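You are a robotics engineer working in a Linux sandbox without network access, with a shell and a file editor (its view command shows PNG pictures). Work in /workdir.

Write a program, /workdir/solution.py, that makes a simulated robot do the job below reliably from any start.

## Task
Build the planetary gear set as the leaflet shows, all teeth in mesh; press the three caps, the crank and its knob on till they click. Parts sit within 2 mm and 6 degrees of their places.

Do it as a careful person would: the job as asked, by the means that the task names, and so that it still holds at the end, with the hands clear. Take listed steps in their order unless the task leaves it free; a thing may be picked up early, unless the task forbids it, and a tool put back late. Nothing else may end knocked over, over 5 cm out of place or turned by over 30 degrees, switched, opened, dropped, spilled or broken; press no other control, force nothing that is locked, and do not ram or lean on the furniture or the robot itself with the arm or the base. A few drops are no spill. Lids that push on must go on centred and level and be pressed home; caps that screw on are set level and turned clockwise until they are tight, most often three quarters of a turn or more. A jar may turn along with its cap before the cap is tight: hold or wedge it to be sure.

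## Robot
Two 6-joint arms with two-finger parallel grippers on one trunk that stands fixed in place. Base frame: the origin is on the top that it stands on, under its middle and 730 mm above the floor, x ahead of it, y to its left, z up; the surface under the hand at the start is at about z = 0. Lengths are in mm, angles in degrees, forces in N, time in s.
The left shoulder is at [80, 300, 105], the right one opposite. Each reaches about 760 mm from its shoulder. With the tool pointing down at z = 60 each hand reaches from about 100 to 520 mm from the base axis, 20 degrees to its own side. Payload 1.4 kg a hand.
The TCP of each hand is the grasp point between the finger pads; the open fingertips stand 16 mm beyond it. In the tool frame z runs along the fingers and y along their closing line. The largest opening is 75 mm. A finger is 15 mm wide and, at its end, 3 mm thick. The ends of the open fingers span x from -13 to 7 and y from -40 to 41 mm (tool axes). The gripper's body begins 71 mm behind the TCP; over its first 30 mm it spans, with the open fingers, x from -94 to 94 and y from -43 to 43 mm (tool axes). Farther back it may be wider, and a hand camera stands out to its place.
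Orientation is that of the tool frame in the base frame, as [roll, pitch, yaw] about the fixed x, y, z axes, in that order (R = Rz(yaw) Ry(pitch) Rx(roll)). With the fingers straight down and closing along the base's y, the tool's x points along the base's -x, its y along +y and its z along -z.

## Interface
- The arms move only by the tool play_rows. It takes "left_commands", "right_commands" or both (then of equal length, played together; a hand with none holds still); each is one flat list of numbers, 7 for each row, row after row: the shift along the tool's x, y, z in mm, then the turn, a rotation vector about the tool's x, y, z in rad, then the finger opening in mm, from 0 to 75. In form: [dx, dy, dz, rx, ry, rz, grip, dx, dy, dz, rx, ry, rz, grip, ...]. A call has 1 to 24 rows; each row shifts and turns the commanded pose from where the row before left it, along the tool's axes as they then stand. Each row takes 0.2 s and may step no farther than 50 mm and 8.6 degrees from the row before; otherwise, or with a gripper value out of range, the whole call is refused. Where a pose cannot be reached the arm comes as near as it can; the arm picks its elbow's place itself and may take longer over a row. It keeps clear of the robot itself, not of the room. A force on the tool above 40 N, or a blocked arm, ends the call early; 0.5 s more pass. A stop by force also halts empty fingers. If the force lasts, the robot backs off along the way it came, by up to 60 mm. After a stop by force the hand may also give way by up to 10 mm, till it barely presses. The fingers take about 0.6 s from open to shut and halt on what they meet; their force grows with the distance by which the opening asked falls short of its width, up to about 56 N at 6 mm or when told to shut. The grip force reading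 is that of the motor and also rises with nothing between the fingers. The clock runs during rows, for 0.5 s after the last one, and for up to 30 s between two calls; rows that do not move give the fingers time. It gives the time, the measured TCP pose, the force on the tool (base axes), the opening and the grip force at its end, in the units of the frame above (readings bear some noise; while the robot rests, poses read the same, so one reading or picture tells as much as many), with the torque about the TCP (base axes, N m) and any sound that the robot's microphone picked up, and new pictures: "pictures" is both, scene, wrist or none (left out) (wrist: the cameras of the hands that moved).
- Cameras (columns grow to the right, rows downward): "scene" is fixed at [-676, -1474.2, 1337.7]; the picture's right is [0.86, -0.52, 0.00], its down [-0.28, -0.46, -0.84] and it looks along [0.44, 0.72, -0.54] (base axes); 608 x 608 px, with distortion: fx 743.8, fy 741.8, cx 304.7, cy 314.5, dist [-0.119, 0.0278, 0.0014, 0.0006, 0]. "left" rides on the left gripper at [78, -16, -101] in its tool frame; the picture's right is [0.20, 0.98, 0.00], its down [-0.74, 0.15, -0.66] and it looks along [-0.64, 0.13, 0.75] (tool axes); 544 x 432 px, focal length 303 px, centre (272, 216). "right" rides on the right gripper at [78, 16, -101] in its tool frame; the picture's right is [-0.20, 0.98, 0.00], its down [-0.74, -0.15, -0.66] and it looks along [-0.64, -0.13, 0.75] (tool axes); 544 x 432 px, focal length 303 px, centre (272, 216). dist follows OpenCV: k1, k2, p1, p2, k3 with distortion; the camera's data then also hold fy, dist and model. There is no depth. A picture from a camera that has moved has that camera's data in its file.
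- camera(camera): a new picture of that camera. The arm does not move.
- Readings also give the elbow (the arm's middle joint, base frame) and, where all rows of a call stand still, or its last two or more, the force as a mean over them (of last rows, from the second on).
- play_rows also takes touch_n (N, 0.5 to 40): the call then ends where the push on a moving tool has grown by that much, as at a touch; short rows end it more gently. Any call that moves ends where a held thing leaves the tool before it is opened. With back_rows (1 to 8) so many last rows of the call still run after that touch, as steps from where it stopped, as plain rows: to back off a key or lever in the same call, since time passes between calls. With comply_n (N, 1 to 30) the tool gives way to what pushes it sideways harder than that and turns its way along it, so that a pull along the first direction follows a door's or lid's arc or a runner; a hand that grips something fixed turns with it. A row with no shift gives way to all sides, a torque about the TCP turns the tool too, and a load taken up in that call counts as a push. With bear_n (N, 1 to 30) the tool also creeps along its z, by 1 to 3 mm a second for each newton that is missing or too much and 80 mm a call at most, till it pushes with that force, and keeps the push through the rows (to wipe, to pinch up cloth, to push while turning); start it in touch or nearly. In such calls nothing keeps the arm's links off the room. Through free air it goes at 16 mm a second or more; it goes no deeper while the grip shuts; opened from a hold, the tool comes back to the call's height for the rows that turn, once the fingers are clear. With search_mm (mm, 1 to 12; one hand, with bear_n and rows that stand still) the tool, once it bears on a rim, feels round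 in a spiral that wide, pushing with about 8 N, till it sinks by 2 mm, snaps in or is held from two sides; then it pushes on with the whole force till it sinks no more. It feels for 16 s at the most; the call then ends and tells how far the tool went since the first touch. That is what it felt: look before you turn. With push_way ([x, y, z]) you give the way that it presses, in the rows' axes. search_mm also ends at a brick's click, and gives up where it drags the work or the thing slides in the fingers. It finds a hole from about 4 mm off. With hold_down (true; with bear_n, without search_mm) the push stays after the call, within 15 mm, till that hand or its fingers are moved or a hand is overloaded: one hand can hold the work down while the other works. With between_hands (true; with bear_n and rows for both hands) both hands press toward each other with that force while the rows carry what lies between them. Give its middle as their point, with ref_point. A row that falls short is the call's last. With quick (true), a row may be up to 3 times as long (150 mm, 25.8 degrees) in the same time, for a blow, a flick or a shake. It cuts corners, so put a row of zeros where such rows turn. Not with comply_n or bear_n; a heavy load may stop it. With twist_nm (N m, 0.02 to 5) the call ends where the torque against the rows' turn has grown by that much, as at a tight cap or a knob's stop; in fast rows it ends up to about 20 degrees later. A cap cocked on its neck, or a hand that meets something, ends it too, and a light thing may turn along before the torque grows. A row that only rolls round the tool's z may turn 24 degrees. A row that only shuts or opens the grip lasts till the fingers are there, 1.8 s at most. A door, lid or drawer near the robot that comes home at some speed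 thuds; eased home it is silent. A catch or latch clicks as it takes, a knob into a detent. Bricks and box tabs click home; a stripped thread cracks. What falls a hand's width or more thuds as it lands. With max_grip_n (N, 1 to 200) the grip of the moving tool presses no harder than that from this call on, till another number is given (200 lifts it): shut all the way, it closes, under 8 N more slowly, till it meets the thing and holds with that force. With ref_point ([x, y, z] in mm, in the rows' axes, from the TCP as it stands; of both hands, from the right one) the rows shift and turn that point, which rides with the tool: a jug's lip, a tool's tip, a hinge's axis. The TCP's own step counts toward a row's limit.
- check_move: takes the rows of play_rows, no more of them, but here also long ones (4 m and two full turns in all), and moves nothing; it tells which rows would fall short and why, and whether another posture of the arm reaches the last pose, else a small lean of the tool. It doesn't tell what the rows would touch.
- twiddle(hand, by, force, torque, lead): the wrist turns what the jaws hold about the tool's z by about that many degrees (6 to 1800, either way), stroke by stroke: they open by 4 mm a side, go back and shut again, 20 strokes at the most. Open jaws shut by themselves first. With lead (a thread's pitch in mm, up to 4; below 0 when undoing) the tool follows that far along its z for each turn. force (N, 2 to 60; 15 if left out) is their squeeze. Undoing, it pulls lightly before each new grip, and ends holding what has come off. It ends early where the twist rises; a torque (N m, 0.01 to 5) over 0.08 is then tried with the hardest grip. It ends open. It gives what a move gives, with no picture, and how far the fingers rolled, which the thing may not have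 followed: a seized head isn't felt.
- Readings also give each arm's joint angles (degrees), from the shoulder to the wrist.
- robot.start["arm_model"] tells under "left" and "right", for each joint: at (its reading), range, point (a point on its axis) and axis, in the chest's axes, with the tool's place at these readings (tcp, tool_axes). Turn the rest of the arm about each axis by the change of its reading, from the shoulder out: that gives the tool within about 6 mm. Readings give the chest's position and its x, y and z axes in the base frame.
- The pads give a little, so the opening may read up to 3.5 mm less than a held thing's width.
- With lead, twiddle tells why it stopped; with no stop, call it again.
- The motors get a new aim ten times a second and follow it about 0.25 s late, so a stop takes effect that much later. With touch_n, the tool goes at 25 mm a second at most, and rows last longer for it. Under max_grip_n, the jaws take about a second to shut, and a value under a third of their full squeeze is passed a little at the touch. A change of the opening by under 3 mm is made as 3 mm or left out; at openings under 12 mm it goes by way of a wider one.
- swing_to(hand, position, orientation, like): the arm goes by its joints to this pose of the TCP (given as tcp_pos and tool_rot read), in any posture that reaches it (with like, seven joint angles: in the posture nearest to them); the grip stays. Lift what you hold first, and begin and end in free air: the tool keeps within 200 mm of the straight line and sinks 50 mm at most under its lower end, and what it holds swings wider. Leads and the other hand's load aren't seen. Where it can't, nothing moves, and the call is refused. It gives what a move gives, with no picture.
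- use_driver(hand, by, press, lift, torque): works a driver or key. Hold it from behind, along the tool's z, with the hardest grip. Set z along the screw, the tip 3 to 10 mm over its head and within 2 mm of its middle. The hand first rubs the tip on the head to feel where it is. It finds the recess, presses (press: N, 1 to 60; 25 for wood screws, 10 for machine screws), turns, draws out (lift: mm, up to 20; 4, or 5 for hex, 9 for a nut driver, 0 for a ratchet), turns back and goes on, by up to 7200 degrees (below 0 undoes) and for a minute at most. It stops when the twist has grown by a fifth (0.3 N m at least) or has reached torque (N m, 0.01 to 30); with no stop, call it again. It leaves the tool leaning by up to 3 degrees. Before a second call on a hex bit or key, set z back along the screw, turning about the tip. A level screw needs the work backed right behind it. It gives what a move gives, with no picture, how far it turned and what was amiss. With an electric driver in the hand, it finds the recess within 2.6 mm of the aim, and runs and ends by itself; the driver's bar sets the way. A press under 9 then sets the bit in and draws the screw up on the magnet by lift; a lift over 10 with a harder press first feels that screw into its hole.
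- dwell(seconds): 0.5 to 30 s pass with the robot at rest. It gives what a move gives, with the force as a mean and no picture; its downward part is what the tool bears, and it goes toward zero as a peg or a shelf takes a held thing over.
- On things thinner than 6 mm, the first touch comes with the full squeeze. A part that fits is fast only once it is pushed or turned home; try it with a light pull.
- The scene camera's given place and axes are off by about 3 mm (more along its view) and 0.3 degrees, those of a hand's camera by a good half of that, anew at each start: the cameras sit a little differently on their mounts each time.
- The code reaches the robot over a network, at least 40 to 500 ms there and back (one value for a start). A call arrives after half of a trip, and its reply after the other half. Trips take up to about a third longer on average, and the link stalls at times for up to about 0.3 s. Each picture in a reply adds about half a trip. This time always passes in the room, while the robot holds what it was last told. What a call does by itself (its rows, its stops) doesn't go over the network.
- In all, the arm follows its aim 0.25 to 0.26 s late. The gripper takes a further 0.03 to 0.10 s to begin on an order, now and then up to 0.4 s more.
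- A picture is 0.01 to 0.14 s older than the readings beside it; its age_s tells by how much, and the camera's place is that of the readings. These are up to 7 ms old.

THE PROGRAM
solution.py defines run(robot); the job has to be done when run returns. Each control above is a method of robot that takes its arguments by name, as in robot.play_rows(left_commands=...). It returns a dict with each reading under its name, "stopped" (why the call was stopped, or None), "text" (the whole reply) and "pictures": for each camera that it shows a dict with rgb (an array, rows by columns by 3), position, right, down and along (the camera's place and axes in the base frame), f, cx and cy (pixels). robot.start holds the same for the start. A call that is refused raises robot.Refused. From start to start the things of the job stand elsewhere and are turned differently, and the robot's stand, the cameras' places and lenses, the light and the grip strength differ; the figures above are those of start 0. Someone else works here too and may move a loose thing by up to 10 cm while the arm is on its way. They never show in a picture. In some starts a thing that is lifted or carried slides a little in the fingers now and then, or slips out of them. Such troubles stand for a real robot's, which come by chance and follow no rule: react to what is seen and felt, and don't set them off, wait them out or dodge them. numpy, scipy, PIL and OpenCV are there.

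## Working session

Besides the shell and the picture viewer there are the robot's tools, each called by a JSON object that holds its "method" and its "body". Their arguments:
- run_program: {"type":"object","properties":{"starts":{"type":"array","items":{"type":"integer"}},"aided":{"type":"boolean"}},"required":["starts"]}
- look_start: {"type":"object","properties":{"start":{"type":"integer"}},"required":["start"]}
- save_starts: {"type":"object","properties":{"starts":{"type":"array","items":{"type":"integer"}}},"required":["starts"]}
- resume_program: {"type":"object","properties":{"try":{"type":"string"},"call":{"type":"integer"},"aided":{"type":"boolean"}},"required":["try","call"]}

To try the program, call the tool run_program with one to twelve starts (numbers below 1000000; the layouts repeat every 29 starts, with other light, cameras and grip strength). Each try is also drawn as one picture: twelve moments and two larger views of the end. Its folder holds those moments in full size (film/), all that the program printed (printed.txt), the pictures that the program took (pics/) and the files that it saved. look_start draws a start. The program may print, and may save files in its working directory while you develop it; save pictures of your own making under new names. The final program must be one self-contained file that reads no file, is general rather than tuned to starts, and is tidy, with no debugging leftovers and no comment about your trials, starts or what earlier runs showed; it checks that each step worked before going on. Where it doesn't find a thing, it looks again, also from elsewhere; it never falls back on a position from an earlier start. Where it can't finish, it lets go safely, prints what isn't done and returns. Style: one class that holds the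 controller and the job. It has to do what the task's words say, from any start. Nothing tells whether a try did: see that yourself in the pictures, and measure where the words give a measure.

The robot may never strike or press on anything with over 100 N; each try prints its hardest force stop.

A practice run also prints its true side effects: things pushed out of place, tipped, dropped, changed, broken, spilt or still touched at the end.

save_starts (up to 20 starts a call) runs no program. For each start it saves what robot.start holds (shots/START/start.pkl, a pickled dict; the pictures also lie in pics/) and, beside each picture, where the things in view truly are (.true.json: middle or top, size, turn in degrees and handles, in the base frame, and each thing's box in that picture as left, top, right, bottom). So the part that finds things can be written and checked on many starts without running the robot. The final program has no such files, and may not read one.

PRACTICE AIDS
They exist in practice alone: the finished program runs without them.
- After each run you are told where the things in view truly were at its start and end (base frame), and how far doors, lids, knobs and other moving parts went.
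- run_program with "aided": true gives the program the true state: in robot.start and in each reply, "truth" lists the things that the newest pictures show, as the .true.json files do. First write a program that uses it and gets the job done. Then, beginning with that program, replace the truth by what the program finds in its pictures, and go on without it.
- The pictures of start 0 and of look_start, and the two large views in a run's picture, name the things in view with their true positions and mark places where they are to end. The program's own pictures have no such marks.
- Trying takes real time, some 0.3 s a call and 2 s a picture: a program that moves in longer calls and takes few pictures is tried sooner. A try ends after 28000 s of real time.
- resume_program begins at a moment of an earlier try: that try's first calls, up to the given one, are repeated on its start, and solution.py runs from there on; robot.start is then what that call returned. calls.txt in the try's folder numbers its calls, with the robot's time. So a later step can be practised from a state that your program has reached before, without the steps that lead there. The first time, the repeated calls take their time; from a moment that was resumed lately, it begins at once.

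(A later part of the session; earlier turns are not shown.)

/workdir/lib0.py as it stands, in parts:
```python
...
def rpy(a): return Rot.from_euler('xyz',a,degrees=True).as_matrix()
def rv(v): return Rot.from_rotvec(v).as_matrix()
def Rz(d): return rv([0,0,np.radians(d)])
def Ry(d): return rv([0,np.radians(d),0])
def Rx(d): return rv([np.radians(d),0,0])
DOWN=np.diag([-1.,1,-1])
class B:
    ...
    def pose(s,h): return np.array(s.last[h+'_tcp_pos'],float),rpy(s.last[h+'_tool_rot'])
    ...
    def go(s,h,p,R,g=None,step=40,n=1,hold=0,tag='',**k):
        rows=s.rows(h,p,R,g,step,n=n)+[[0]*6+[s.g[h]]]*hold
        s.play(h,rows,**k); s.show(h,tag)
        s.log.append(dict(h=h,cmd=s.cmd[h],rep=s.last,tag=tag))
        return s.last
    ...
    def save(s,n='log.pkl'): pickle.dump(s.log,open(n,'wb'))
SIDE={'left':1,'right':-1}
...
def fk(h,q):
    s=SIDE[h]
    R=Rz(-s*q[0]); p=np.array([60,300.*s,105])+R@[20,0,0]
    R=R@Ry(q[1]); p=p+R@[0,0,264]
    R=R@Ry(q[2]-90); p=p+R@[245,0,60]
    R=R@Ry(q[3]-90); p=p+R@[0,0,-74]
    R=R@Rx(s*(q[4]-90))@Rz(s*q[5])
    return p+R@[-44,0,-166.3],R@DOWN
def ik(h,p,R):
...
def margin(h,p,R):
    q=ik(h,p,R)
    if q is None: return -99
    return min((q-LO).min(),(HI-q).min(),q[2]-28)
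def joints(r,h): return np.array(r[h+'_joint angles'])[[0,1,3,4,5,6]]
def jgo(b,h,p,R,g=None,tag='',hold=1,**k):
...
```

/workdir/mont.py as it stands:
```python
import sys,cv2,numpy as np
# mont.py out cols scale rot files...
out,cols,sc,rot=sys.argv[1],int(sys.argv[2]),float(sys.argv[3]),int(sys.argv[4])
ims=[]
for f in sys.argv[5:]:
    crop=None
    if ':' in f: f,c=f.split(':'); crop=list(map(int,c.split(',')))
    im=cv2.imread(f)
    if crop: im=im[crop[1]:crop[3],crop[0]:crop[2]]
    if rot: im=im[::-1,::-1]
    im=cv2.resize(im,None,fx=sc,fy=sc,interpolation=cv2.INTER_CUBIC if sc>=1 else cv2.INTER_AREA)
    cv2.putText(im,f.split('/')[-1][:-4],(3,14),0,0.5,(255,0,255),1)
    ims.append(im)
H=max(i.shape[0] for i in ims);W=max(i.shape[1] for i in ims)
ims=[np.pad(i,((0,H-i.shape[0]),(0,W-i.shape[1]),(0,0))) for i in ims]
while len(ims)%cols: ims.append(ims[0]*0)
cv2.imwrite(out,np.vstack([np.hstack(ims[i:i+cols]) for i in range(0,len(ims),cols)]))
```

View /workdir/v/a.png

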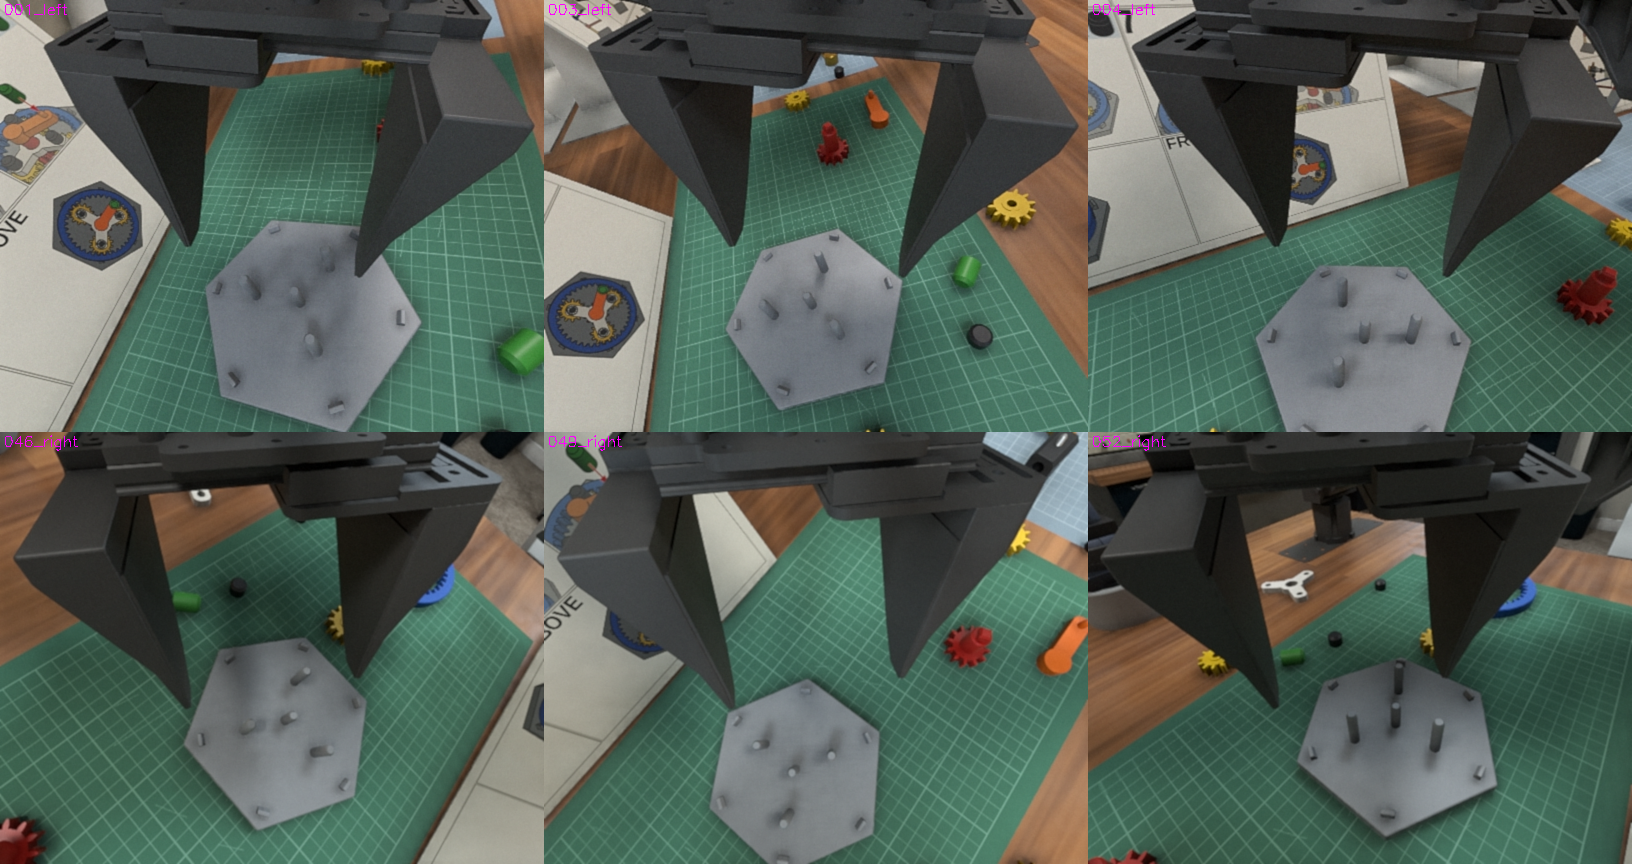

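```bash
cd /workdir; cat > trk0.py <<'E'
from lib0 import *
from scipy.optimize import least_squares
np.set_printoptions(precision=2,suppress=True,linewidth=170)
def circle(r,n=32,c=(0,0),a0=0):
    a=np.radians(a0)+np.arange(n)*2*np.pi/n
    return np.c_[c[0]+r*np.cos(a),c[1]+r*np.sin(a)]
def proj(c,X):
    Y=(X-c['position'])@np.array([c['right'],c['down'],c['along']]).T
    return Y[...,:2]/Y[...,2:]*c['f']+[c['cx'],c['cy']]
def samp(im,uv): 
    return cv2.remap(im,uv[...,0].astype('f4'),uv[...,1].astype('f4'),cv2.INTER_LINEAR,borderMode=cv2.BORDER_REPLICATE)
def moved(c,x,about):
    R=rv(x[3:6]); d=dict(c); d['position']=R@(c['position']-about)+about+x[:3]
    for k in('right','down','along'): d[k]=R@c[k]
    return d
def ortho(c):
    c=dict(c);U,_,V=np.linalg.svd(np.array([c['right'],c['down'],c['along']]));c['right'],c['down'],c['along']=U@V;return c
E
cat > c0.py <<'E'
from trk0 import *
import sys
# finger mask from the median of many pictures
for h in('left','right'):
    ims=[e['rep']['pictures'][h]['rgb'] for r in(1,2) for e in pickle.load(open(f'runs/005_start{r}/log.pkl','rb')) if e['h']==h and e['tag']=='cal']
    a=np.array(ims).astype('f4'); m=np.median(a,0); sat=np.mean(np.ptp(a,axis=3)+np.maximum(a.mean(3)-110,0),0)
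    mask=(cv2.GaussianBlur(sat,(0,0),.7)<18).astype('u1'); cv2.imwrite(f'v/fm_{h}.png',mask*255)
    cv2.imwrite(f'v/med_{h}.png',np.clip(m[...,::-1]*2,0,255))
E
python3 c0.py;  python3 mont.py v/a.png 2 .6 0 v/fm_left.png v/fm_right.png
cat > c1.py <<'E'
from trk0 import *
import sys
def hexfit(c,h,ctr,yaw,th=6,dbg=None):
    rgb=c['rgb'].astype('f4'); c=ortho(c)
    fm=cv2.dilate(cv2.imread(f'v/fm_{h}.png',0),np.ones((5,5),'u1'))>0
    g=cv2.GaussianBlur(rgb,(0,0),.8); s=g.sum(2)+10
    F=np.clip(1-(np.abs(g[...,1]-g[...,0])/s)/.11,0,1).astype('f4')
    V=circle(70,6,ctr[:2],yaw+30)
    # coarse: blob centroid
    m=((F>.55)&~fm&(g.mean(2)>40)).astype('u1'); m=cv2.morphologyEx(m,cv2.MORPH_OPEN,np.ones((9,9),'u1'))
    n,lab,st,cen=cv2.connectedComponentsWithStats(m); u0=proj(c,np.r_[ctr[:2],th])
    k=min((i for i in range(1,n) if st[i,4]>3000),key=lambda i:np.linalg.norm(cen[i]-u0))
    ray=np.array([c['right'],c['down'],c['along']]).T@np.r_[(cen[k]-[272,216])/c['f'],1]
    hit=c['position']+ray*(th-c['position'][2])/ray[2]
    about=np.r_[ctr[:2],0]
    cc=moved(c,np.r_[(about-hit)[:2],0,0,0,0],about)
    for rng in (25,18,12,8,5,3,2,2):
        X=[];N=[]
        for i in range(6):
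            a,b=V[i],V[(i+1)%6]; nr=np.array([(b-a)[1],-(b-a)[0]])
            z=0 if nr@(cc['position'][:2]-a)>0 else th
            P=np.c_[a+np.linspace(.06,.94,40)[:,None]*(b-a),np.full(40,z)]
            u=proj(cc,P); t=u[-1]-u[0]; t/=np.linalg.norm(t); nn=np.array([t[1],-t[0]])
            if nn@(u[20]-proj(cc,np.r_[ctr[:2],z]))<0: nn=-nn
            X.append(P);N.append(np.tile(nn,(40,1)))
        X=np.vstack(X);N=np.vstack(N);u=proj(cc,X)
        S=np.arange(-rng-2,rng+2.01,.25); L=u[:,None]+S[None,:,None]*N[:,None]
        if rng>3:
            pr=samp(F,L); k=8
        else:
            pr=samp((rgb[...,0]+.3*rgb[...,2]-1.3*rgb[...,1])/30,L); k=4
        d=np.zeros_like(pr); d[:,k:-k]=pr[:,:-2*k]-pr[:,2*k:]
        j=np.argmax(d,1); r=np.arange(len(j)); jj=np.clip(j,1,len(S)-2)
        off=S[jj]+.125*(d[r,jj-1]-d[r,jj+1])/np.minimum(d[r,jj-1]-2*d[r,jj]+d[r,jj+1],-1e-6)
        e=u+off[:,None]*N
        ok=(d[r,j]>.15)&(samp(fm.astype('f4'),e[None])[0]<.1)&(e[:,0]>3)&(e[:,0]<540)&(e[:,1]>3)&(e[:,1]<428)&(np.abs(off)<rng)
        f=lambda x:((proj(moved(cc,x,about),X[ok])-e[ok])*N[ok]).sum(1)
        sol=least_squares(f,np.zeros(6),loss='cauchy',f_scale=max(.3,rng/6),x_scale=[1,1,1,.01,.01,.01])
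        cc=moved(cc,sol.x,about)
    return cc,ok.sum(),np.median(np.abs(sol.fun))
if __name__=='__main__':
  out=[]
  for r in sys.argv[1:]:
    for e in pickle.load(open(f'runs/{r}/log.pkl','rb')):
        if e['tag']!='cal': continue
        h=e['h'];rep=e['rep'];c=rep['pictures'][h]; t=[x for x in rep['truth'] if x['name']=='gear base'][0]
        cc,n,res=hexfit(c,h,np.array(t['centre']),t['yaw'])
        c=ortho(c)
        Rr=np.array([c['right'],c['down'],c['along']]).T;Rt=np.array([cc['right'],cc['down'],cc['along']]).T
        dR=Rt@Rr.T; p=np.array(rep[h+'_tcp_pos']); pt=dR@(p-c['position'])+cc['position']
        out.append(dict(run=r,h=h,q=joints(rep,h),p=pt,R=dR@rpy(rep[h+'_tool_rot']),n=n,res=res,cam=cc,t=t))
        if r==sys.argv[1] and len(out)%3==0: print(h,n,round(res,2),joints(rep,h),'dp',pt-p,'dr',np.degrees(Rot.from_matrix(dR).as_rotvec()),'dq',ik(h,pt,out[-1]['R'])-joints(rep,h))
  pickle.dump(out,open('cal.pkl','wb'))
E
python3 c1.py 005_start1 005_start2
```

```text
left 186 0.16 [40.5 28.8 70.9 70.9 89.9  0.2] dp [ 1.11  3.13 -5.4 ] dr [ 0.94  0.78 -1.34] dq [-0.26  0.97 -0.13  0.36 -0.01 -1.62]
left 238 0.19 [45.5 29.  65.5 79.1 93.6 -2.7] dp [ 0.14  4.07 -6.78] dr [ 0.57  0.13 -1.2 ] dq [-0.26 -0.63  2.6  -1.54  0.15 -1.48]
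left 178 0.16 [ 39.7  20.3  90.1  66.9 100.1  94.8] dp [ 0.02  3.28 -5.3 ] dr [ 0.72  1.32 -0.86] dq [-0.6   1.02 -0.27  0.46 -0.36 -1.42]
left 240 0.17 [38.  28.2 62.4 84.5 87.6 32.5] dp [-1.13  3.8  -5.78] dr [ 0.6  -0.07 -0.93] dq [-0.04 -0.75  2.45 -1.33  0.37 -1.02]
left 192 0.16 [ 49.6  15.5  89.7  66.9  90.6 -87.1] dp [ 2.26  2.84 -6.17] dr [ 0.97  0.78 -1.11] dq [-0.62  0.82  0.18  0.15 -0.16 -1.68]
left 191 0.16 [36.4 39.6 61.4 82.2 91.6 59.7] dp [ 1.36  3.72 -4.23] dr [ 0.08  0.76 -1.01] dq [-0.61  0.69  0.06  0.02 -0.27 -1.6 ]
left 202 0.18 [37.7 24.7 84.6 65.4 96.6 87.2] dp [-0.23  3.54 -5.45] dr [ 0.91  1.13 -1.  ] dq [-0.42  1.06 -0.35  0.59 -0.   -1.43]
left 191 0.15 [29.9 34.5 64.8 79.1 80.9 50.2] dp [-0.67  2.47 -4.63] dr [ 0.29  0.32 -1.22] dq [-0.16  0.45  0.37 -0.16  0.01 -1.39]
right 226 0.25 [ 48.4  37.1  59.6  81.9  79.9 -93.7] dp [  5.23 -14.97  -6.47] dr [-3.4   2.6  -1.17] dq [-1.67  3.18 -3.73  4.98  0.37 -0.51]
right 226 0.19 [ 51.3  48.7  44.3  83.   86.2 -59.5] dp [  2.38 -13.06  -5.5 ] dr [-3.35  1.98 -0.94] dq [-1.04  3.02 -4.    4.85  0.57 -0.12]
right 227 0.2 [38.5 31.  70.3 69.8 76.2 69. ] dp [ 3.   -7.67 -7.87] dr [-3.05  2.52 -1.05] dq [-0.75  3.06 -3.44  4.33  0.89  0.17]
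right 228 0.21 [ 55.4  42.6  48.2  82.3  94.2 -56.6] dp [  4.29 -15.91  -7.43] dr [-2.89  1.71 -1.27] dq [-1.55  1.07 -0.14  2.37  0.28 -0.34]
right 238 0.18 [ 57.2  41.4  50.3  80.  101.1   4.6] dp [  3.3  -11.76  -6.48] dr [-3.45  1.45 -0.98] dq [-0.93  2.33 -2.27  3.58  0.68 -0.  ]
right 240 0.14 [36.8 28.8 66.4 74.1 75.9 89.9] dp [  3.13  -8.72 -10.18] dr [-2.84  2.42 -1.27] dq [-0.85  2.36 -2.02  3.28  0.84  0.26]
right 240 0.24 [ 53.8  19.1  81.   65.3  90.3 -70.4] dp [  3.47 -15.45 -10.94] dr [-2.96  1.83 -1.36] dq [-1.57  1.13  0.46  1.88  0.34 -0.27]
right 190 0.19 [39.6 39.2 58.7 75.2 82.8 62.8] dp [ 2.03 -8.67 -7.32] dr [-2.71  2.26 -1.05] dq [-0.8   2.65 -2.87  3.74  0.62  0.2 ][ WARN:0@3.241] global loadsave.cpp:1063 imwrite_ Unsupported depth image for selected encoder is fallbacked to CV_8U.
```

```bash
cd /workdir; cat > c2.py <<'E'
from trk0 import *
D=pickle.load(open('cal.pkl','rb'))
def frames(h,q):
    s=SIDE[h];P=[];A=[]
    p=np.array([60,300.*s,105]);P.append(p);A.append([0,0,-s])
    R=Rz(-s*q[0]); p=p+R@[20,0,0];P.append(p);A.append(R[:,1])
    R=R@Ry(q[1]); p=p+R@[0,0,264];P.append(p);A.append(R[:,1])
    R=R@Ry(q[2]-90); p=p+R@[245,0,60];P.append(p);A.append(R[:,1])
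    R=R@Ry(q[3]-90); p=p+R@[0,0,-74];P.append(p);A.append(s*R[:,0])
    R=R@Rx(s*(q[4]-90))@Rz(s*q[5]);P.append(p);A.append(s*R[:,2])
    return np.array(P),np.array(A),p+R@[-44,0,-166.3],R@DOWN
def grav(h,q):
    P,A,p,R=frames(h,q)
    com=[(1.47,(P[1]+P[2])/2,1),(.98,(P[2]+P[3])/2,2),(.47,(P[3]+P[4])/2,3),(.4,P[4],4),(.9,p+R@[-35,0,-100],5)]
    return np.array([sum(m*np.cross(c-P[j],[0,0,-9.81e-3])@A[j] for m,c,k in com if k>=j) for j in range(6)])
for run in sorted({d['run'] for d in D}):
  for h in('left','right'):
    S=[d for d in D if d['run']==run and d['h']==h]
    G=np.array([grav(h,d['q']) for d in S]); Q=np.array([d['q'] for d in S]); dirs=np.sign(np.diff(np.vstack([[0,26,76,80,90,0],Q]),axis=0))
    def model(x,i):
        d=S[i]; p,R=fk(h,d['q']+x[:6]+x[6:12]*G[i]+x[12:18]*dirs[i]); B=rv(np.radians(x[18:21])); o=np.array([60,300*SIDE[h],0])
        R=B@R; p=B@(p-o)+o+x[21:24]; p=p+R@x[24:27]; return p,R@rv(np.radians(x[27:30]))
    for nm,sg in (('off',[3]*6+[0]*12+[0]*3+[.5,.5,0]+[1]*3+[.15]*3),('+grav',[3]*6+[.5]*6+[0]*6+[0]*3+[.5,.5,0]+[1]*3+[.15]*3),('+back',[3]*6+[.5]*6+[.5]*6+[0]*3+[.5,.5,0]+[1]*3+[.15]*3),('+tool',[3]*6+[.5]*6+[.5]*6+[0]*3+[.5,.5,0]+[1]*3+[3]*3),('+mount',[3]*6+[.5]*6+[.5]*6+[2]*3+[5,5,5]+[1]*3+[.15]*3)):
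        sg=np.array(sg,float)
        def f(y):
            r=[]
            for i,d in enumerate(S):
                p,R=model(y*sg,i); dR=R@d['R'].T; c=np.array(d['t']['centre'])*[1,1,0]
                r.append(np.r_[dR@(c-d['p'])+p-c,np.degrees(Rot.from_matrix(dR).as_rotvec())])
            return np.array(r)
        sol=least_squares(lambda y:np.r_[(f(y)/[.3,.3,.3,.2,.2,.1]).ravel(),y],np.zeros(30),loss='soft_l1')
        x=sol.x*sg
        print(run,h,nm,f(sol.x).std(0), x if nm in('+back','+mount') else '')
print(G.mean(0),G.std(0))
E
python3 c2.py
```

```text
005_start1 left off [0.75 0.68 0.59 0.19 0.29 0.18] 
005_start1 left +grav [0.42 0.51 0.62 0.18 0.27 0.17] 
005_start1 left +back [0.34 0.4  0.51 0.18 0.28 0.08] [-0.53  1.22 -0.56  0.39 -0.32 -1.67 -0.   -0.05  0.06  1.04  0.14  0.06 -0.12 -0.02 -0.04 -0.02 -0.05 -0.05  0.   -0.    0.   -0.01 -0.13  0.    0.52 -0.34  1.92 -0.18
 -0.05  0.01]
005_start1 left +tool [0.33 0.41 0.5  0.19 0.28 0.08] 
005_start1 left +mount [0.27 0.35 0.29 0.16 0.28 0.07] [-0.37 -0.19 -0.76  1.23 -0.67 -1.66 -0.    0.03  0.09  0.66  0.15  0.01 -0.13 -0.03 -0.05 -0.05 -0.06 -0.04  0.31 -0.47  0.16  3.61 -1.22 -7.49  0.05  0.03 -0.16 -0.16
 -0.01  0.  ]
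005_start1 right off [0.79 0.63 0.64 0.26 0.35 0.15] 
005_start1 right +grav [0.74 0.69 0.62 0.28 0.33 0.14] 
005_start1 right +back [0.44 0.45 0.48 0.3  0.35 0.07] [-0.67  1.69 -1.24  2.97  0.56  0.46 -0.   -0.06  0.17  0.1  -0.35 -0.01 -0.14 -0.05 -0.04 -0.02 -0.06  0.02  0.    0.   -0.    7.01  0.26 -0.    0.36  1.61  1.25 -0.13
 -0.04 -0.01]
005_start1 right +tool [0.44 0.45 0.49 0.3  0.34 0.07] 
005_start1 right +mount [0.38 0.39 0.35 0.26 0.32 0.09] [ 0.15  0.75 -0.34  3.46  0.32  1.36 -0.   -0.    0.07  0.05  0.23  0.09 -0.14 -0.07 -0.08 -0.08 -0.05  0.02  0.07 -0.68  0.06 15.44 -1.87 -5.13  0.31  0.71  0.21 -0.2
 -0.1  -0.01]
005_start2 left off [0.78 0.57 0.57 0.19 0.25 0.16] 
005_start2 left +grav [0.63 0.45 0.53 0.21 0.24 0.16] 
005_start2 left +back [0.47 0.28 0.51 0.21 0.24 0.1 ] [ 0.77 -0.19  1.27 -1.81  1.92  0.92  0.   -0.01 -0.06  1.05  1.45  0.06 -0.09  0.   -0.01  0.03  0.01 -0.03  0.   -0.    0.   -1.64  0.15 -0.    0.89 -1.79 -2.1  -0.17
 -0.15  0.01]
005_start2 left +tool [0.47 0.29 0.49 0.22 0.24 0.1 ] 
005_start2 left +mount [0.42 0.3  0.4  0.19 0.24 0.09] [ 0.44  0.21 -0.25 -1.43  1.62  0.81 -0.   -0.01  0.1   0.71  0.75  0.01 -0.1   0.   -0.01  0.02  0.02 -0.02  0.18 -0.47 -0.2  -1.59  0.69 -3.16  0.72 -1.56 -4.18 -0.13
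 -0.15  0.01]
005_start2 right off [0.7  0.66 0.81 0.27 0.32 0.13] 
005_start2 right +grav [0.47 0.62 0.88 0.29 0.31 0.13] 
005_start2 right +back [0.29 0.47 0.88 0.28 0.3  0.09] [-0.32  1.21 -3.    1.17  0.9  -1.42 -0.    0.02  0.38  0.84 -0.15 -0.26 -0.1  -0.05  0.05  0.   -0.06 -0.03 -0.    0.   -0.    0.27  0.76  0.   -1.91 -1.55  1.46  0.07
 -0.19  0.01]
005_start2 right +tool [0.29 0.47 0.89 0.28 0.3  0.09] 
005_start2 right +mount [0.33 0.38 0.3  0.25 0.19 0.08] [ 0.26  0.82 -0.94  1.19  0.3  -0.68  0.    0.02  0.16  0.58  0.3  -0.08 -0.09 -0.03  0.   -0.01 -0.07 -0.03 -0.42 -1.11  0.12  8.6  -1.48 -3.1  -1.89 -2.77  0.27 -0.09
 -0.28  0.02]
[ 0.   10.29  5.7   0.14 -0.01  0.  ] [0.   0.85 0.13 0.12 0.17 0.01]
```

```bash
cd /workdir; cat > c3.py <<'E'
exec(open('c2.py').read().split('for run in')[0])
for h in('left','right'):
    S=[d for d in D if d['run']=='005_start1' and d['h']==h]
    sg=np.array([3]*6+[.05,.05,.1,.7,.7,.05]+[5,5,5])
    def f(y):
        x=y*sg;r=[]
        for d in S:
            p,R=fk(h,d['q']+x[:6]+x[6:12]*grav(h,d['q'])); p=p+x[12:]; dR=R@d['R'].T; c=np.array(d['t']['centre'])*[1,1,0]
            r.append(np.r_[dR@(c-d['p'])+p-c,np.degrees(Rot.from_matrix(dR).as_rotvec())])
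        return np.array(r)
    sol=least_squares(lambda y:np.r_[(f(y)/[.3,.3,.3,.2,.2,.1]).ravel(),y],np.zeros(15),loss='soft_l1')
    print(repr(h),':',[round(float(v),3) for v in sol.x*sg],',')
E
python3 c3.py > cal1.txt; cat cal1.txt
python3 - <<'E'
s=open('/workdir/c2.py').read()
open('/workdir/lib1.py','w').write(s[s.index('def frames'):s.index('for run in')]+"CAL={"+open('/workdir/cal1.txt').read()+"}\n"+'''
def true(h,q):
    x=np.array(CAL[h]); p,R=fk(h,q+x[:6]+x[6:12]*grav(h,q)); return p+x[12:],R
def nominal(h,p,R):
    x=np.array(CAL[h]); q=ik(h,p-x[12:],R); return fk(h,q-x[:6]-x[6:12]*grav(h,q))
def tgo(b,h,p,R,g=None,j=False,fix=0,**k):
    p,R=nominal(h,np.array(p,float),R)
    if j: jgo(b,h,p,R,g,**k)
    else: b.go(h,p,R,g,hold=1,**k)
    for i in range(fix):
        e=p-b.pose(h)[0]; b.go(h,b.cmd[h][0]+e,R,hold=1)
    if b.last['stopped'] or 'reach' in b.last['text']:
        print('!!',k.get('tag'),b.last['text'].split('\\n')[0],b.last['stopped']); b.cmd[h]=b.pose(h)
def cloud(h,p,R):
    s=SIDE[h]
    P=[[0,0,5,12],[-10,0,-25,25],[-25,0,-55,40],[-44,35,-85,35],[-44,-35,-85,35],[-44,0,-120,45],[-44,0,-170,50],[92,-19*s,-117,22],[50,-10*s,-120,15],[10,0,-120,15]]
    P=np.array(P,float); return p+P[:,:3]@R.T,P[:,3]
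''')
E
cat > e3.py <<'E'
def pair(h,dirs,dist,rng,off):
    o='left' if h=='right' else 'right'; s=SIDE[o]; best=None
    camp=np.array([78,-16*s,-101.5]); al=np.array([-.33,.07*s,.94]); al/=np.linalg.norm(al)
    for i in range(3000):
        ph=np.array([280,0,190.])+rng.uniform(-50,50,3)
        Rh=Rz(-SIDE[h]*rng.uniform(50,100))@Ry(-rng.uniform(30,100))@Rz(rng.uniform(-110,110))@DOWN
        if margin(h,ph,Rh)<8: continue
        d=Rh@dirs/np.linalg.norm(dirs); c=ph+Rh@off+d*dist
        Rv=rv(d*rng.uniform(0,6.28))@Rot.align_vectors([-d],[al])[0].as_matrix(); pv=c-Rv@camp
        if margin(o,pv,Rv)<8: continue
        A,ra=cloud(h,ph,Rh);Bc,rb=cloud(o,pv,Rv)
        gap=min((np.linalg.norm(A[:,None]-Bc,axis=2)-ra[:,None]-rb).min(),(Bc[:,2]-rb).min()-50,(A[:,2]-ra).min()-50,470-Bc[:,0].max(),Bc[:,0].min()-100)
        if best is None or gap>best[0]: best=(gap,ph,Rh,pv,Rv)
    return best
def run(robot):
    b=B(robot); rng=np.random.default_rng(1)
    T=robot.start['truth']
    def get(n,i=0): return [t for t in T if t['name']==n][i]
    HOME={h:(np.array([250,230*SIDE[h],170.]),Rz(-30*SIDE[h])@Ry(-30)@DOWN) for h in SIDE}
    for h in SIDE:
        jgo(b,h,*HOME[h])
        for g in (75,50,25,0): b.go(h,*HOME[h],g,hold=5,pictures='wrist',tag=f'open{g}')
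        b.go(h,*HOME[h],75,hold=3)
    def show(h,name,views):
        o='left' if h=='right' else 'right'
        for d,dist,off in views:
            gap,ph,Rh,pv,Rv=pair(h,np.array(d,float),dist,rng,np.array(off,float))
            print(name,d,'gap',gap)
            if gap<8: continue
            tgo(b,h,ph,Rh,j=True)
            back=pv+np.array([0,SIDE[o]*70,0])
            if margin(o,back,Rv)>4: tgo(b,o,back,Rv,j=True)
            tgo(b,o,pv,Rv,j=True,pictures='wrist',tag=f'{name} {d}')
            if margin(o,back,Rv)>4: tgo(b,o,back,Rv,j=True)
            jgo(b,o,*HOME[o])
        jgo(b,h,*HOME[h])
    show('left','gripper',[((0,1,.1),260,(0,0,-70)),((0,-1,.1),260,(0,0,-70))])
    for name,i,h,z in (('planet gear',1,'left',3),('pin cap',0,'left',4),('planet carrier',0,'left',2),('sun gear',0,'right',18),('crank arm',0,'right',2),('crank knob',0,'left',2)):
        t=get(name,i); c=np.array(t['centre']); az=np.degrees(np.arctan2(c[1]-300*SIDE[h],c[0]-60))
        per={'crank arm':180,'crank knob':180,'planet carrier':60}.get(name,30); y0=t['yaw']+(90 if name=='crank knob' else 30 if name=='planet carrier' else 0)
        yaw=az+(y0-az+per/2)%per-per/2; R=Rz(yaw)@DOWN
        tgo(b,h,[c[0],c[1],85],R,75,j=True)
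        tgo(b,h,[c[0],c[1],z+22],R,fix=1,tag=name+' pre',pictures='wrist')
        if name in('planet carrier','crank knob'):
            tgo(b,h,[c[0],c[1],85],R); continue
        tgo(b,h,[c[0],c[1],z+16],R,fix=1)
        b.go(h,*b.cmd[h],0,hold=5,max_grip_n=20); b.verbose=1; b.show(h,name); b.verbose=0
        keep=b.cmd[h]
        tgo(b,h,[c[0],c[1],85],R,pictures='wrist',tag=name+' held')
        jgo(b,h,*HOME[h])
        show(h,name,[((.1,0,1),62,(0,0,16)),((-1,0,.25),65,(0,0,16))])
        tgo(b,h,[c[0],c[1],85],R,j=True)
        b.go(h,keep[0]+[0,0,2],keep[1],step=15,hold=1); b.go(h,*b.cmd[h],60,hold=3)
        tgo(b,h,[c[0],c[1],85],R); jgo(b,h,*HOME[h])
        b.save()
    b.save()
E
cat lib0.py lib1.py e3.py > solution.py
```

```text
'left' : [-0.266, -0.719, 0.292, 1.061, -0.18, -1.397, -0.0, 0.035, -0.004, 0.736, -0.268, 0.002, 4.378, -2.047, -6.787] ,
'right' : [1.492, -0.584, 0.923, 3.047, 0.511, 2.661, 0.0, 0.008, 0.048, 0.159, -0.049, 0.002, 23.321, -6.221, -5.252] ,
```

{"method": "run_program", "body": {"starts": [1], "aided": true}}

```text
start 1: the program ran to its end; ended at 299 s after 110 calls; force stops 0; side effects: none; picture: runs/006_start1/film.png
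truly, at the start (base frame, mm): gear base middle [360.0, 40.0, 18.0], turned -90.0 degrees; ring gear middle [332.0, 255.0, 6.0], turned -102.0 degrees; planet gear middle [328.0, -229.0, 6.0], turned 12.0 degrees; planet gear middle [340.0, 139.0, 6.0], turned 7.0 degrees; planet gear middle [188.0, 4.0, 6.0], turned -13.0 degrees; sun gear middle [307.0, -119.0, 21.0], turned -71.0 degrees; planet carrier middle [131.0, 134.0, 4.0], turned 128.0 degrees; pin cap middle [257.0, 89.0, 6.0], turned 140.0 degrees; pin cap middle [231.0, 198.0, 6.0], turned -76.0 degrees; pin cap middle [263.0, -266.0, 6.0], turned -4.0 degrees; crank arm middle [245.0, -165.0, 9.0], turned -93.0 degrees; crank knob middle [245.0, 46.0, 7.0], turned -134.0 degrees; square stem middle [435.0, -330.0, 60.0], turned -90.0 degrees; vise head middle [340.0, -305.0, 23.0], turned -98.0 degrees; brass sleeve middle [350.0, -375.0, 18.0], turned -82.0 degrees; rotary crank middle [267.0, -319.0, 12.0], turned -80.0 degrees
truly, at the end (base frame, mm): gear base middle [359.0, 42.0, 18.0], turned -92.0 degrees; ring gear middle [332.0, 255.0, 6.0], turned -102.0 degrees; planet gear middle [328.0, -229.0, 6.0], turned 12.0 degrees; planet gear middle [340.0, 140.0, 6.0], turned 7.0 degrees; planet gear middle [188.0, 4.0, 6.0], turned -13.0 degrees; sun gear middle [306.0, -118.0, 21.0], turned -71.0 degrees; planet carrier middle [131.0, 134.0, 4.0], turned 128.0 degrees; pin cap middle [257.0, 88.0, 6.0], turned 141.0 degrees; pin cap middle [231.0, 198.0, 6.0], turned -76.0 degrees; pin cap middle [263.0, -266.0, 6.0], turned -4.0 degrees; crank arm middle [243.0, -164.0, 9.0], turned -93.0 degrees; crank knob middle [245.0, 46.0, 7.0], turned -134.0 degrees; rotary crank middle [267.0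, -319.0, 12.0], turned -80.0 degrees; vise head middle [340.0, -305.0, 23.0], turned -98.0 degrees; brass sleeve middle [350.0, -375.0, 18.0], turned -82.0 degrees; knurled nut middle [270.0, -400.0, 7.0], turned 90.0 degrees
gripper (0, 1, 0.1) gap 75.0288293636481
gripper (0, -1, 0.1) gap 81.9419098309339
planet gear left t 78.6 p [339.1 137.4  21.3] e [-0.1  0.6 -1.3] er [ 0.1  0.2 -0. ] F [-0.2, 0.2, 0.3] o 32.9 16.5 q [29.3, 23.7, 0.0, 99.7, 56.0, 90.2, 7.4] 
planet gear (0.1, 0, 1) gap 5.342938498415627
planet gear (-1, 0, 0.25) gap 40.18480109826943
pin cap left t 130.4 p [254.7  86.7  23.3] e [-0.3  1.  -0.8] er [-0.   0.1  0.2] F [-1.3, 0.5, 0.4] o 13.1 16.4 q [46.5, 16.5, 0.0, 109.1, 53.6, 90.1, 7.8] 
pin cap (0.1, 0, 1) gap 5.344271570394504
pin cap (-1, 0, 0.25) gap 40.188871127182736
sun gear right t 190.2 p [ 303.6 -107.9   36.9] e [ 1.7 -0.3 -0.2] er [ 0.2 -0.1  0. ] F [0.9, -1.1, 0.3] o 13.9 15.7 q [39.4, 17.0, 0.0, 104.7, 54.5, 89.4, -10.7] 
sun gear (0.1, 0, 1) gap 5.344035341858479
sun gear (-1, 0, 0.25) gap 40.1880810797948
crank arm right t 246.1 p [ 239.4 -149.2   22.9] e [ 1.6 -0.6  0.1] er [ 0.2 -0.1 -0. ] F [-0.1, 0.0, 0.9] o 13.1 16.7 q [46.7, 0.0, 0.0, 128.1, 48.1, 89.3, -41.4] 
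crank arm (0.1, 0, 1) gap 5.340955541294377
crank arm (-1, 0, 0.25) gap 40.190429232599385
```

```bash
cd /workdir; cat > ex.py <<'E'
import pickle,sys,cv2,os,re
r=sys.argv[1]; os.makedirs('v/x',exist_ok=True)
for i,e in enumerate(pickle.load(open(f'runs/{r}/log.pkl','rb'))):
    for k,c in e['rep'].get('pictures',{}).items():
        n=re.sub(r'\W+','_',f"{e['tag']}_{k[0]}"); cv2.imwrite(f'v/x/{n}.png',c['rgb'][...,::-1]); print(n,end=' ')
E
python3 ex.py 006_start1; cd v/x; python3 ../../mont.py ../a.png 3 1 0 gripper*  *_1_0_0_25*
```

```text
open75_l open50_l open25_l open0_l open75_r open50_r open25_r open0_r gripper_0_1_0_1__r gripper_0_1_0_1__r planet_gear_pre_l planet_gear_held_l planet_gear_1_0_0_25__r pin_cap_pre_l pin_cap_held_l pin_cap_1_0_0_25__r planet_carrier_pre_l sun_gear_pre_r sun_gear_held_r sun_gear_1_0_0_25__l crank_arm_pre_r crank_arm_held_r crank_arm_1_0_0_25__l crank_knob_pre_l 
```

View /workdir/v/a.png

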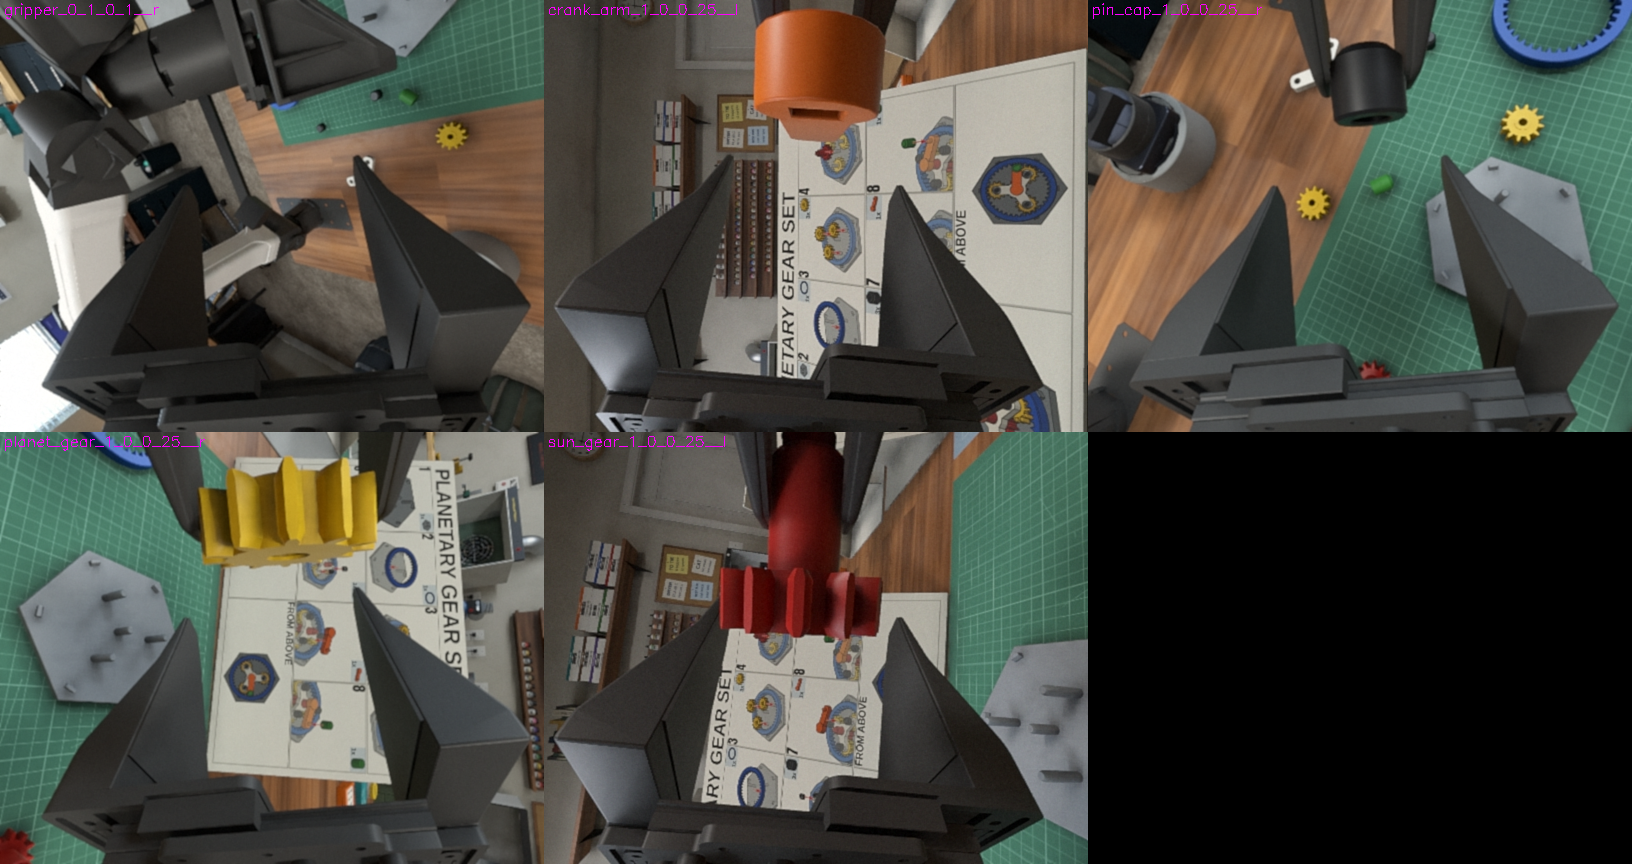

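```bash
cd /workdir/v/x; C=":190,70,370,230"; python3 ../../mont.py ../a.png 4 2.4 1 planet_gear_held_l.png$C pin_cap_held_l.png$C sun_gear_held_r.png$C crank_arm_held_r.png:200,50,380,210 planet_carrier_pre_l.png:190,30,370,190 crank_knob_pre_l.png:190,30,370,190 sun_gear_pre_r.png:190,30,370,190  crank_arm_pre_r.png:200,20,380,180
```

```text
(no output)
```

View /workdir/v/a.png

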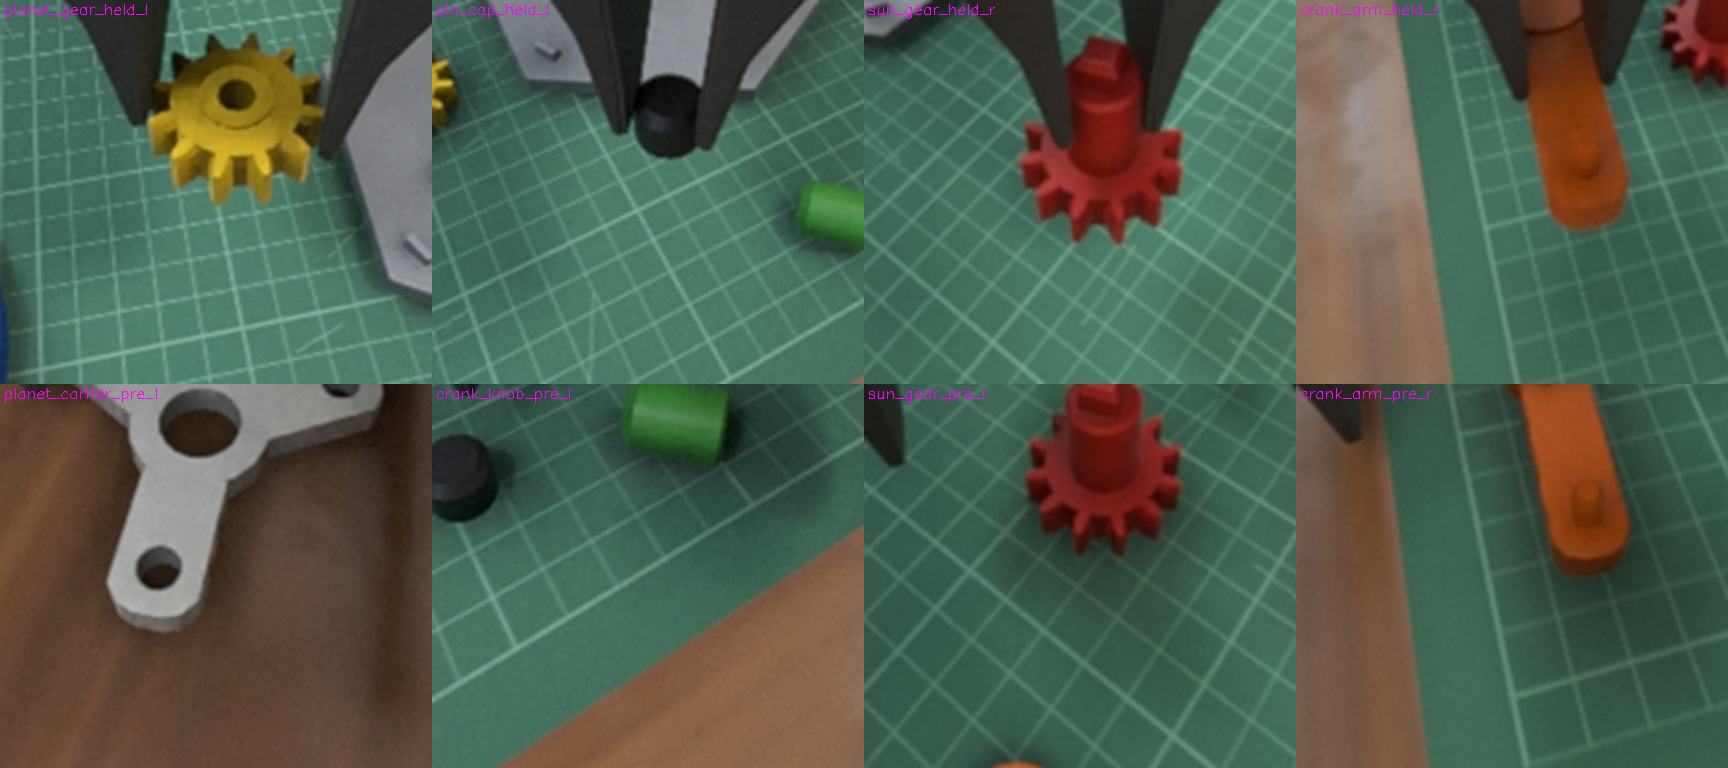

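```bash
cd /workdir; python3 - <<'E'
s=open('e3.py').read()
a=s.index("    for h in SIDE:\n        jgo(b,h,*HOME[h])"); c=s.index("    def show")
s=s[:a]+"    for h in SIDE: jgo(b,h,*HOME[h])\n"+s[c:]
a=s.index("    show('left','gripper'"); c=s.index("    for name,i,h,z")
s=s[:a]+'''
    def close(h,name,c,az,pitch,elev,dist):
        R=Rz(az)@Ry(-pitch)@DOWN; cam=np.array(c,float)+Rz(az)@Ry(elev)@[-dist,0,0]; p=cam-R@[78,-16*SIDE[h],-101.5]
        up=p+[0,0,70]; m=min(margin(h,p,R),margin(h,up,R)); print(name,az,p.round(),round(m))
        if m<4: return
        tgo(b,h,up,R,j=True); tgo(b,h,p,R,tag=f'{name} {az} {pitch}',pictures='wrist'); tgo(b,h,up,R)
    close('left','base',(360,40,20),-41,50,22,105)
    close('left','base',(360,40,20),-70,40,35,100)
    close('left','base',(360,40,6),-20,20,50,125)
    close('left','ring',(332,255,6),-10,45,25,110)
    close('left','ring',(332,255,6),20,0,62,150)
    close('left','knob',(245,46,7),-60,40,35,85)
    close('left','carrier',(131,134,4),-67,35,38,90)
    close('left','carrier',(131,134,4),-80,0,68,140)
    close('left','planet',(188,4,6),-67,35,38,85)
    jgo(b,'left',*HOME['left'])
    close('right','sun',(307,-119,25),10,40,33,70)
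    close('right','sun',(307,-119,25),65,50,22,70)
    close('right','crank',(245,-165,8),60,40,35,80)
    close('right','crank',(245,-165,8),5,40,35,80)
    jgo(b,'right',*HOME['right'])
'''+s[c:]
s=s.replace("('planet gear',1,","('planet gear',2,")
s=s.replace("""        if name in('planet carrier','crank knob'):
            tgo(b,h,[c[0],c[1],85],R); continue
""","")
s=s.replace("        tgo(b,h,[c[0],c[1],85],R,75,j=True)","        if name=='planet carrier': c=c+Rz(yaw)@[-20,0,0]\n        tgo(b,h,[c[0],c[1],85],R,55,j=True)")
s=s.replace("[((.1,0,1),62,(0,0,16)),((-1,0,.25),65,(0,0,16))]","{'crank knob':[((-1,0,.25),60,(0,0,10)),((1,0,.7),70,(0,0,10))],'planet carrier':[((-.5,0,.85),85,(-20,0,16))],'sun gear':[((-.5,0,.85),62,(0,0,32))],'crank arm':[((-.5,0,.85),62,(-12,0,16))]}.get(name,[((-.5,0,.85),60,(0,0,18))])")
s=s.replace("*b.cmd[h],60,hold=3","*b.cmd[h],50,hold=3")
open('e4.py','w').write(s)
E
cat lib0.py lib1.py e4.py > solution.py
```

```text
(no output)
```

{"method": "run_program", "body": {"starts": [1], "aided": true}}

```text
start 1: the program ran to its end; ended at 423 s after 173 calls; force stops 0; side effects: none; picture: runs/007_start1/film.png
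truly, at the start (base frame, mm): gear base middle [360.0, 40.0, 18.0], turned -90.0 degrees; ring gear middle [332.0, 255.0, 6.0], turned -102.0 degrees; planet gear middle [328.0, -229.0, 6.0], turned 12.0 degrees; planet gear middle [340.0, 139.0, 6.0], turned 7.0 degrees; planet gear middle [188.0, 4.0, 6.0], turned -13.0 degrees; sun gear middle [307.0, -119.0, 21.0], turned -71.0 degrees; planet carrier middle [131.0, 134.0, 4.0], turned 128.0 degrees; pin cap middle [257.0, 89.0, 6.0], turned 140.0 degrees; pin cap middle [231.0, 198.0, 6.0], turned -76.0 degrees; pin cap middle [263.0, -266.0, 6.0], turned -4.0 degrees; crank arm middle [245.0, -165.0, 9.0], turned -93.0 degrees; crank knob middle [245.0, 46.0, 7.0], turned -134.0 degrees; square stem middle [435.0, -330.0, 60.0], turned -90.0 degrees; vise head middle [340.0, -305.0, 23.0], turned -98.0 degrees; brass sleeve middle [350.0, -375.0, 18.0], turned -82.0 degrees; rotary crank middle [267.0, -319.0, 12.0], turned -80.0 degrees
truly, at the end (base frame, mm): gear base middle [360.0, 40.0, 18.0], turned -90.0 degrees; ring gear middle [332.0, 255.0, 6.0], turned -102.0 degrees; planet gear middle [328.0, -229.0, 6.0], turned 12.0 degrees; planet gear middle [340.0, 139.0, 6.0], turned 7.0 degrees; planet gear middle [198.0, -90.0, 6.0], turned -6.0 degrees; sun gear middle [307.0, -115.0, 21.0], turned -71.0 degrees; planet carrier middle [131.0, 134.0, 4.0], turned 128.0 degrees; pin cap middle [257.0, 90.0, 6.0], turned 140.0 degrees; pin cap middle [231.0, 198.0, 6.0], turned -76.0 degrees; pin cap middle [263.0, -266.0, 6.0], turned -4.0 degrees; crank arm middle [242.0, -164.0, 9.0], turned -93.0 degrees; crank knob middle [246.0, 46.0, 8.0], turned 133.0 degrees; rotary crank middle [267.0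, -319.0, 12.0], turned -80.0 degrees; vise head middle [340.0, -305.0, 23.0], turned -98.0 degrees; brass sleeve middle [350.0, -375.0, 18.0], turned -82.0 degrees; knurled nut middle [270.0, -400.0, 7.0], turned 90.0 degrees
base -41 [394.  32.  54.] 49
base -70 [390.   5.  50.] 52
base -20 [391.  46.  33.] 31
ring -10 [362. 266.  36.] 26
ring 20 [334. 273.  37.] 16
knob -60 [287.   6.  28.] 44
carrier -67 [166.  93.  21.] 21
!! carrier -67 35 clock: 43.3 None
carrier -80 [151. 112.  32.] 18
planet -67 [224. -40.  20.] 50
sun 10 [ 375. -123.   36.] 44
sun 65 [348. -69.  46.] 39
crank 60 [ 289. -122.   26.] 29
crank 5 [ 306. -176.   26.] 27
planet gear left t 91.4 p [184.1   1.2  21.5] e [-0.2  0.7 -3.3] er [ 0.1  0.2 -0.3] F [0.3, -0.5, 0.2] o 0.0 31.7 q [68.0, 23.9, 0.0, 99.4, 56.0, 90.0, -4.2] 
planet gear (-0.5, 0, 0.85) gap 34.97575019800132
pin cap left t 143.7 p [254.9  86.8  23. ] e [ 0.7  0.2 -3.4] er [ 0.2  0.3 -0.4] F [-0.1, -0.1, 0.0] o 13.1 16.8 q [46.5, 16.8, 0.0, 108.9, 53.8, 90.1, 7.2] 
pin cap (-0.5, 0, 0.85) gap 34.97410716904818
!! planet carrier pre clock: 187.5 None
!! None clock: 189.1 None
planet carrier left t 194.1 p [125.  151.8  33.3] e [-0.1  1.8 -1.1] er [ 0.1 -0.1 -0.2] F [-0.2, -0.8, -0.2] o 0.0 28.9 q [69.6, -11.6, 0.0, 136.2, 54.9, 90.1, -11.6] 
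planet carrier (-0.5, 0, 0.85) gap 12.504147745035738
sun gear right t 242.9 p [ 303.3 -107.7   36.2] e [ 0.8 -0.5 -0.2] er [-0.   0.1  0. ] F [-0.6, -0.9, -0.3] o 14.0 16.3 q [39.5, 17.3, 0.0, 104.6, 54.6, 89.4, -10.6] 
sun gear (-0.5, 0, 0.85) gap 37.000629328758606
crank arm right t 297.6 p [ 239.1 -148.9   22.9] e [ 0.7  0.2 -0.4] er [-0.1  0.  -0.1] F [0.3, -0.6, 0.5] o 13.1 16.0 q [46.9, 0.2, 0.0, 127.9, 48.3, 89.5, -41.1] 
crank arm (-0.5, 0, 0.85) gap 23.270888807750893
crank knob left t 356.1 p [241.9  43.9  21.9] e [-0.6  2.5  0.1] er [ 0.2  0.1 -0.2] F [-1.2, 1.3, 0.2] o 19.6 17.0 q [53.3, 21.9, 0.0, 102.1, 55.4, 90.2, 10.3] 
crank knob (-1, 0, 0.25) gap 34.49098371832726
crank knob (1, 0, 0.7) gap 25.88168757002458
```

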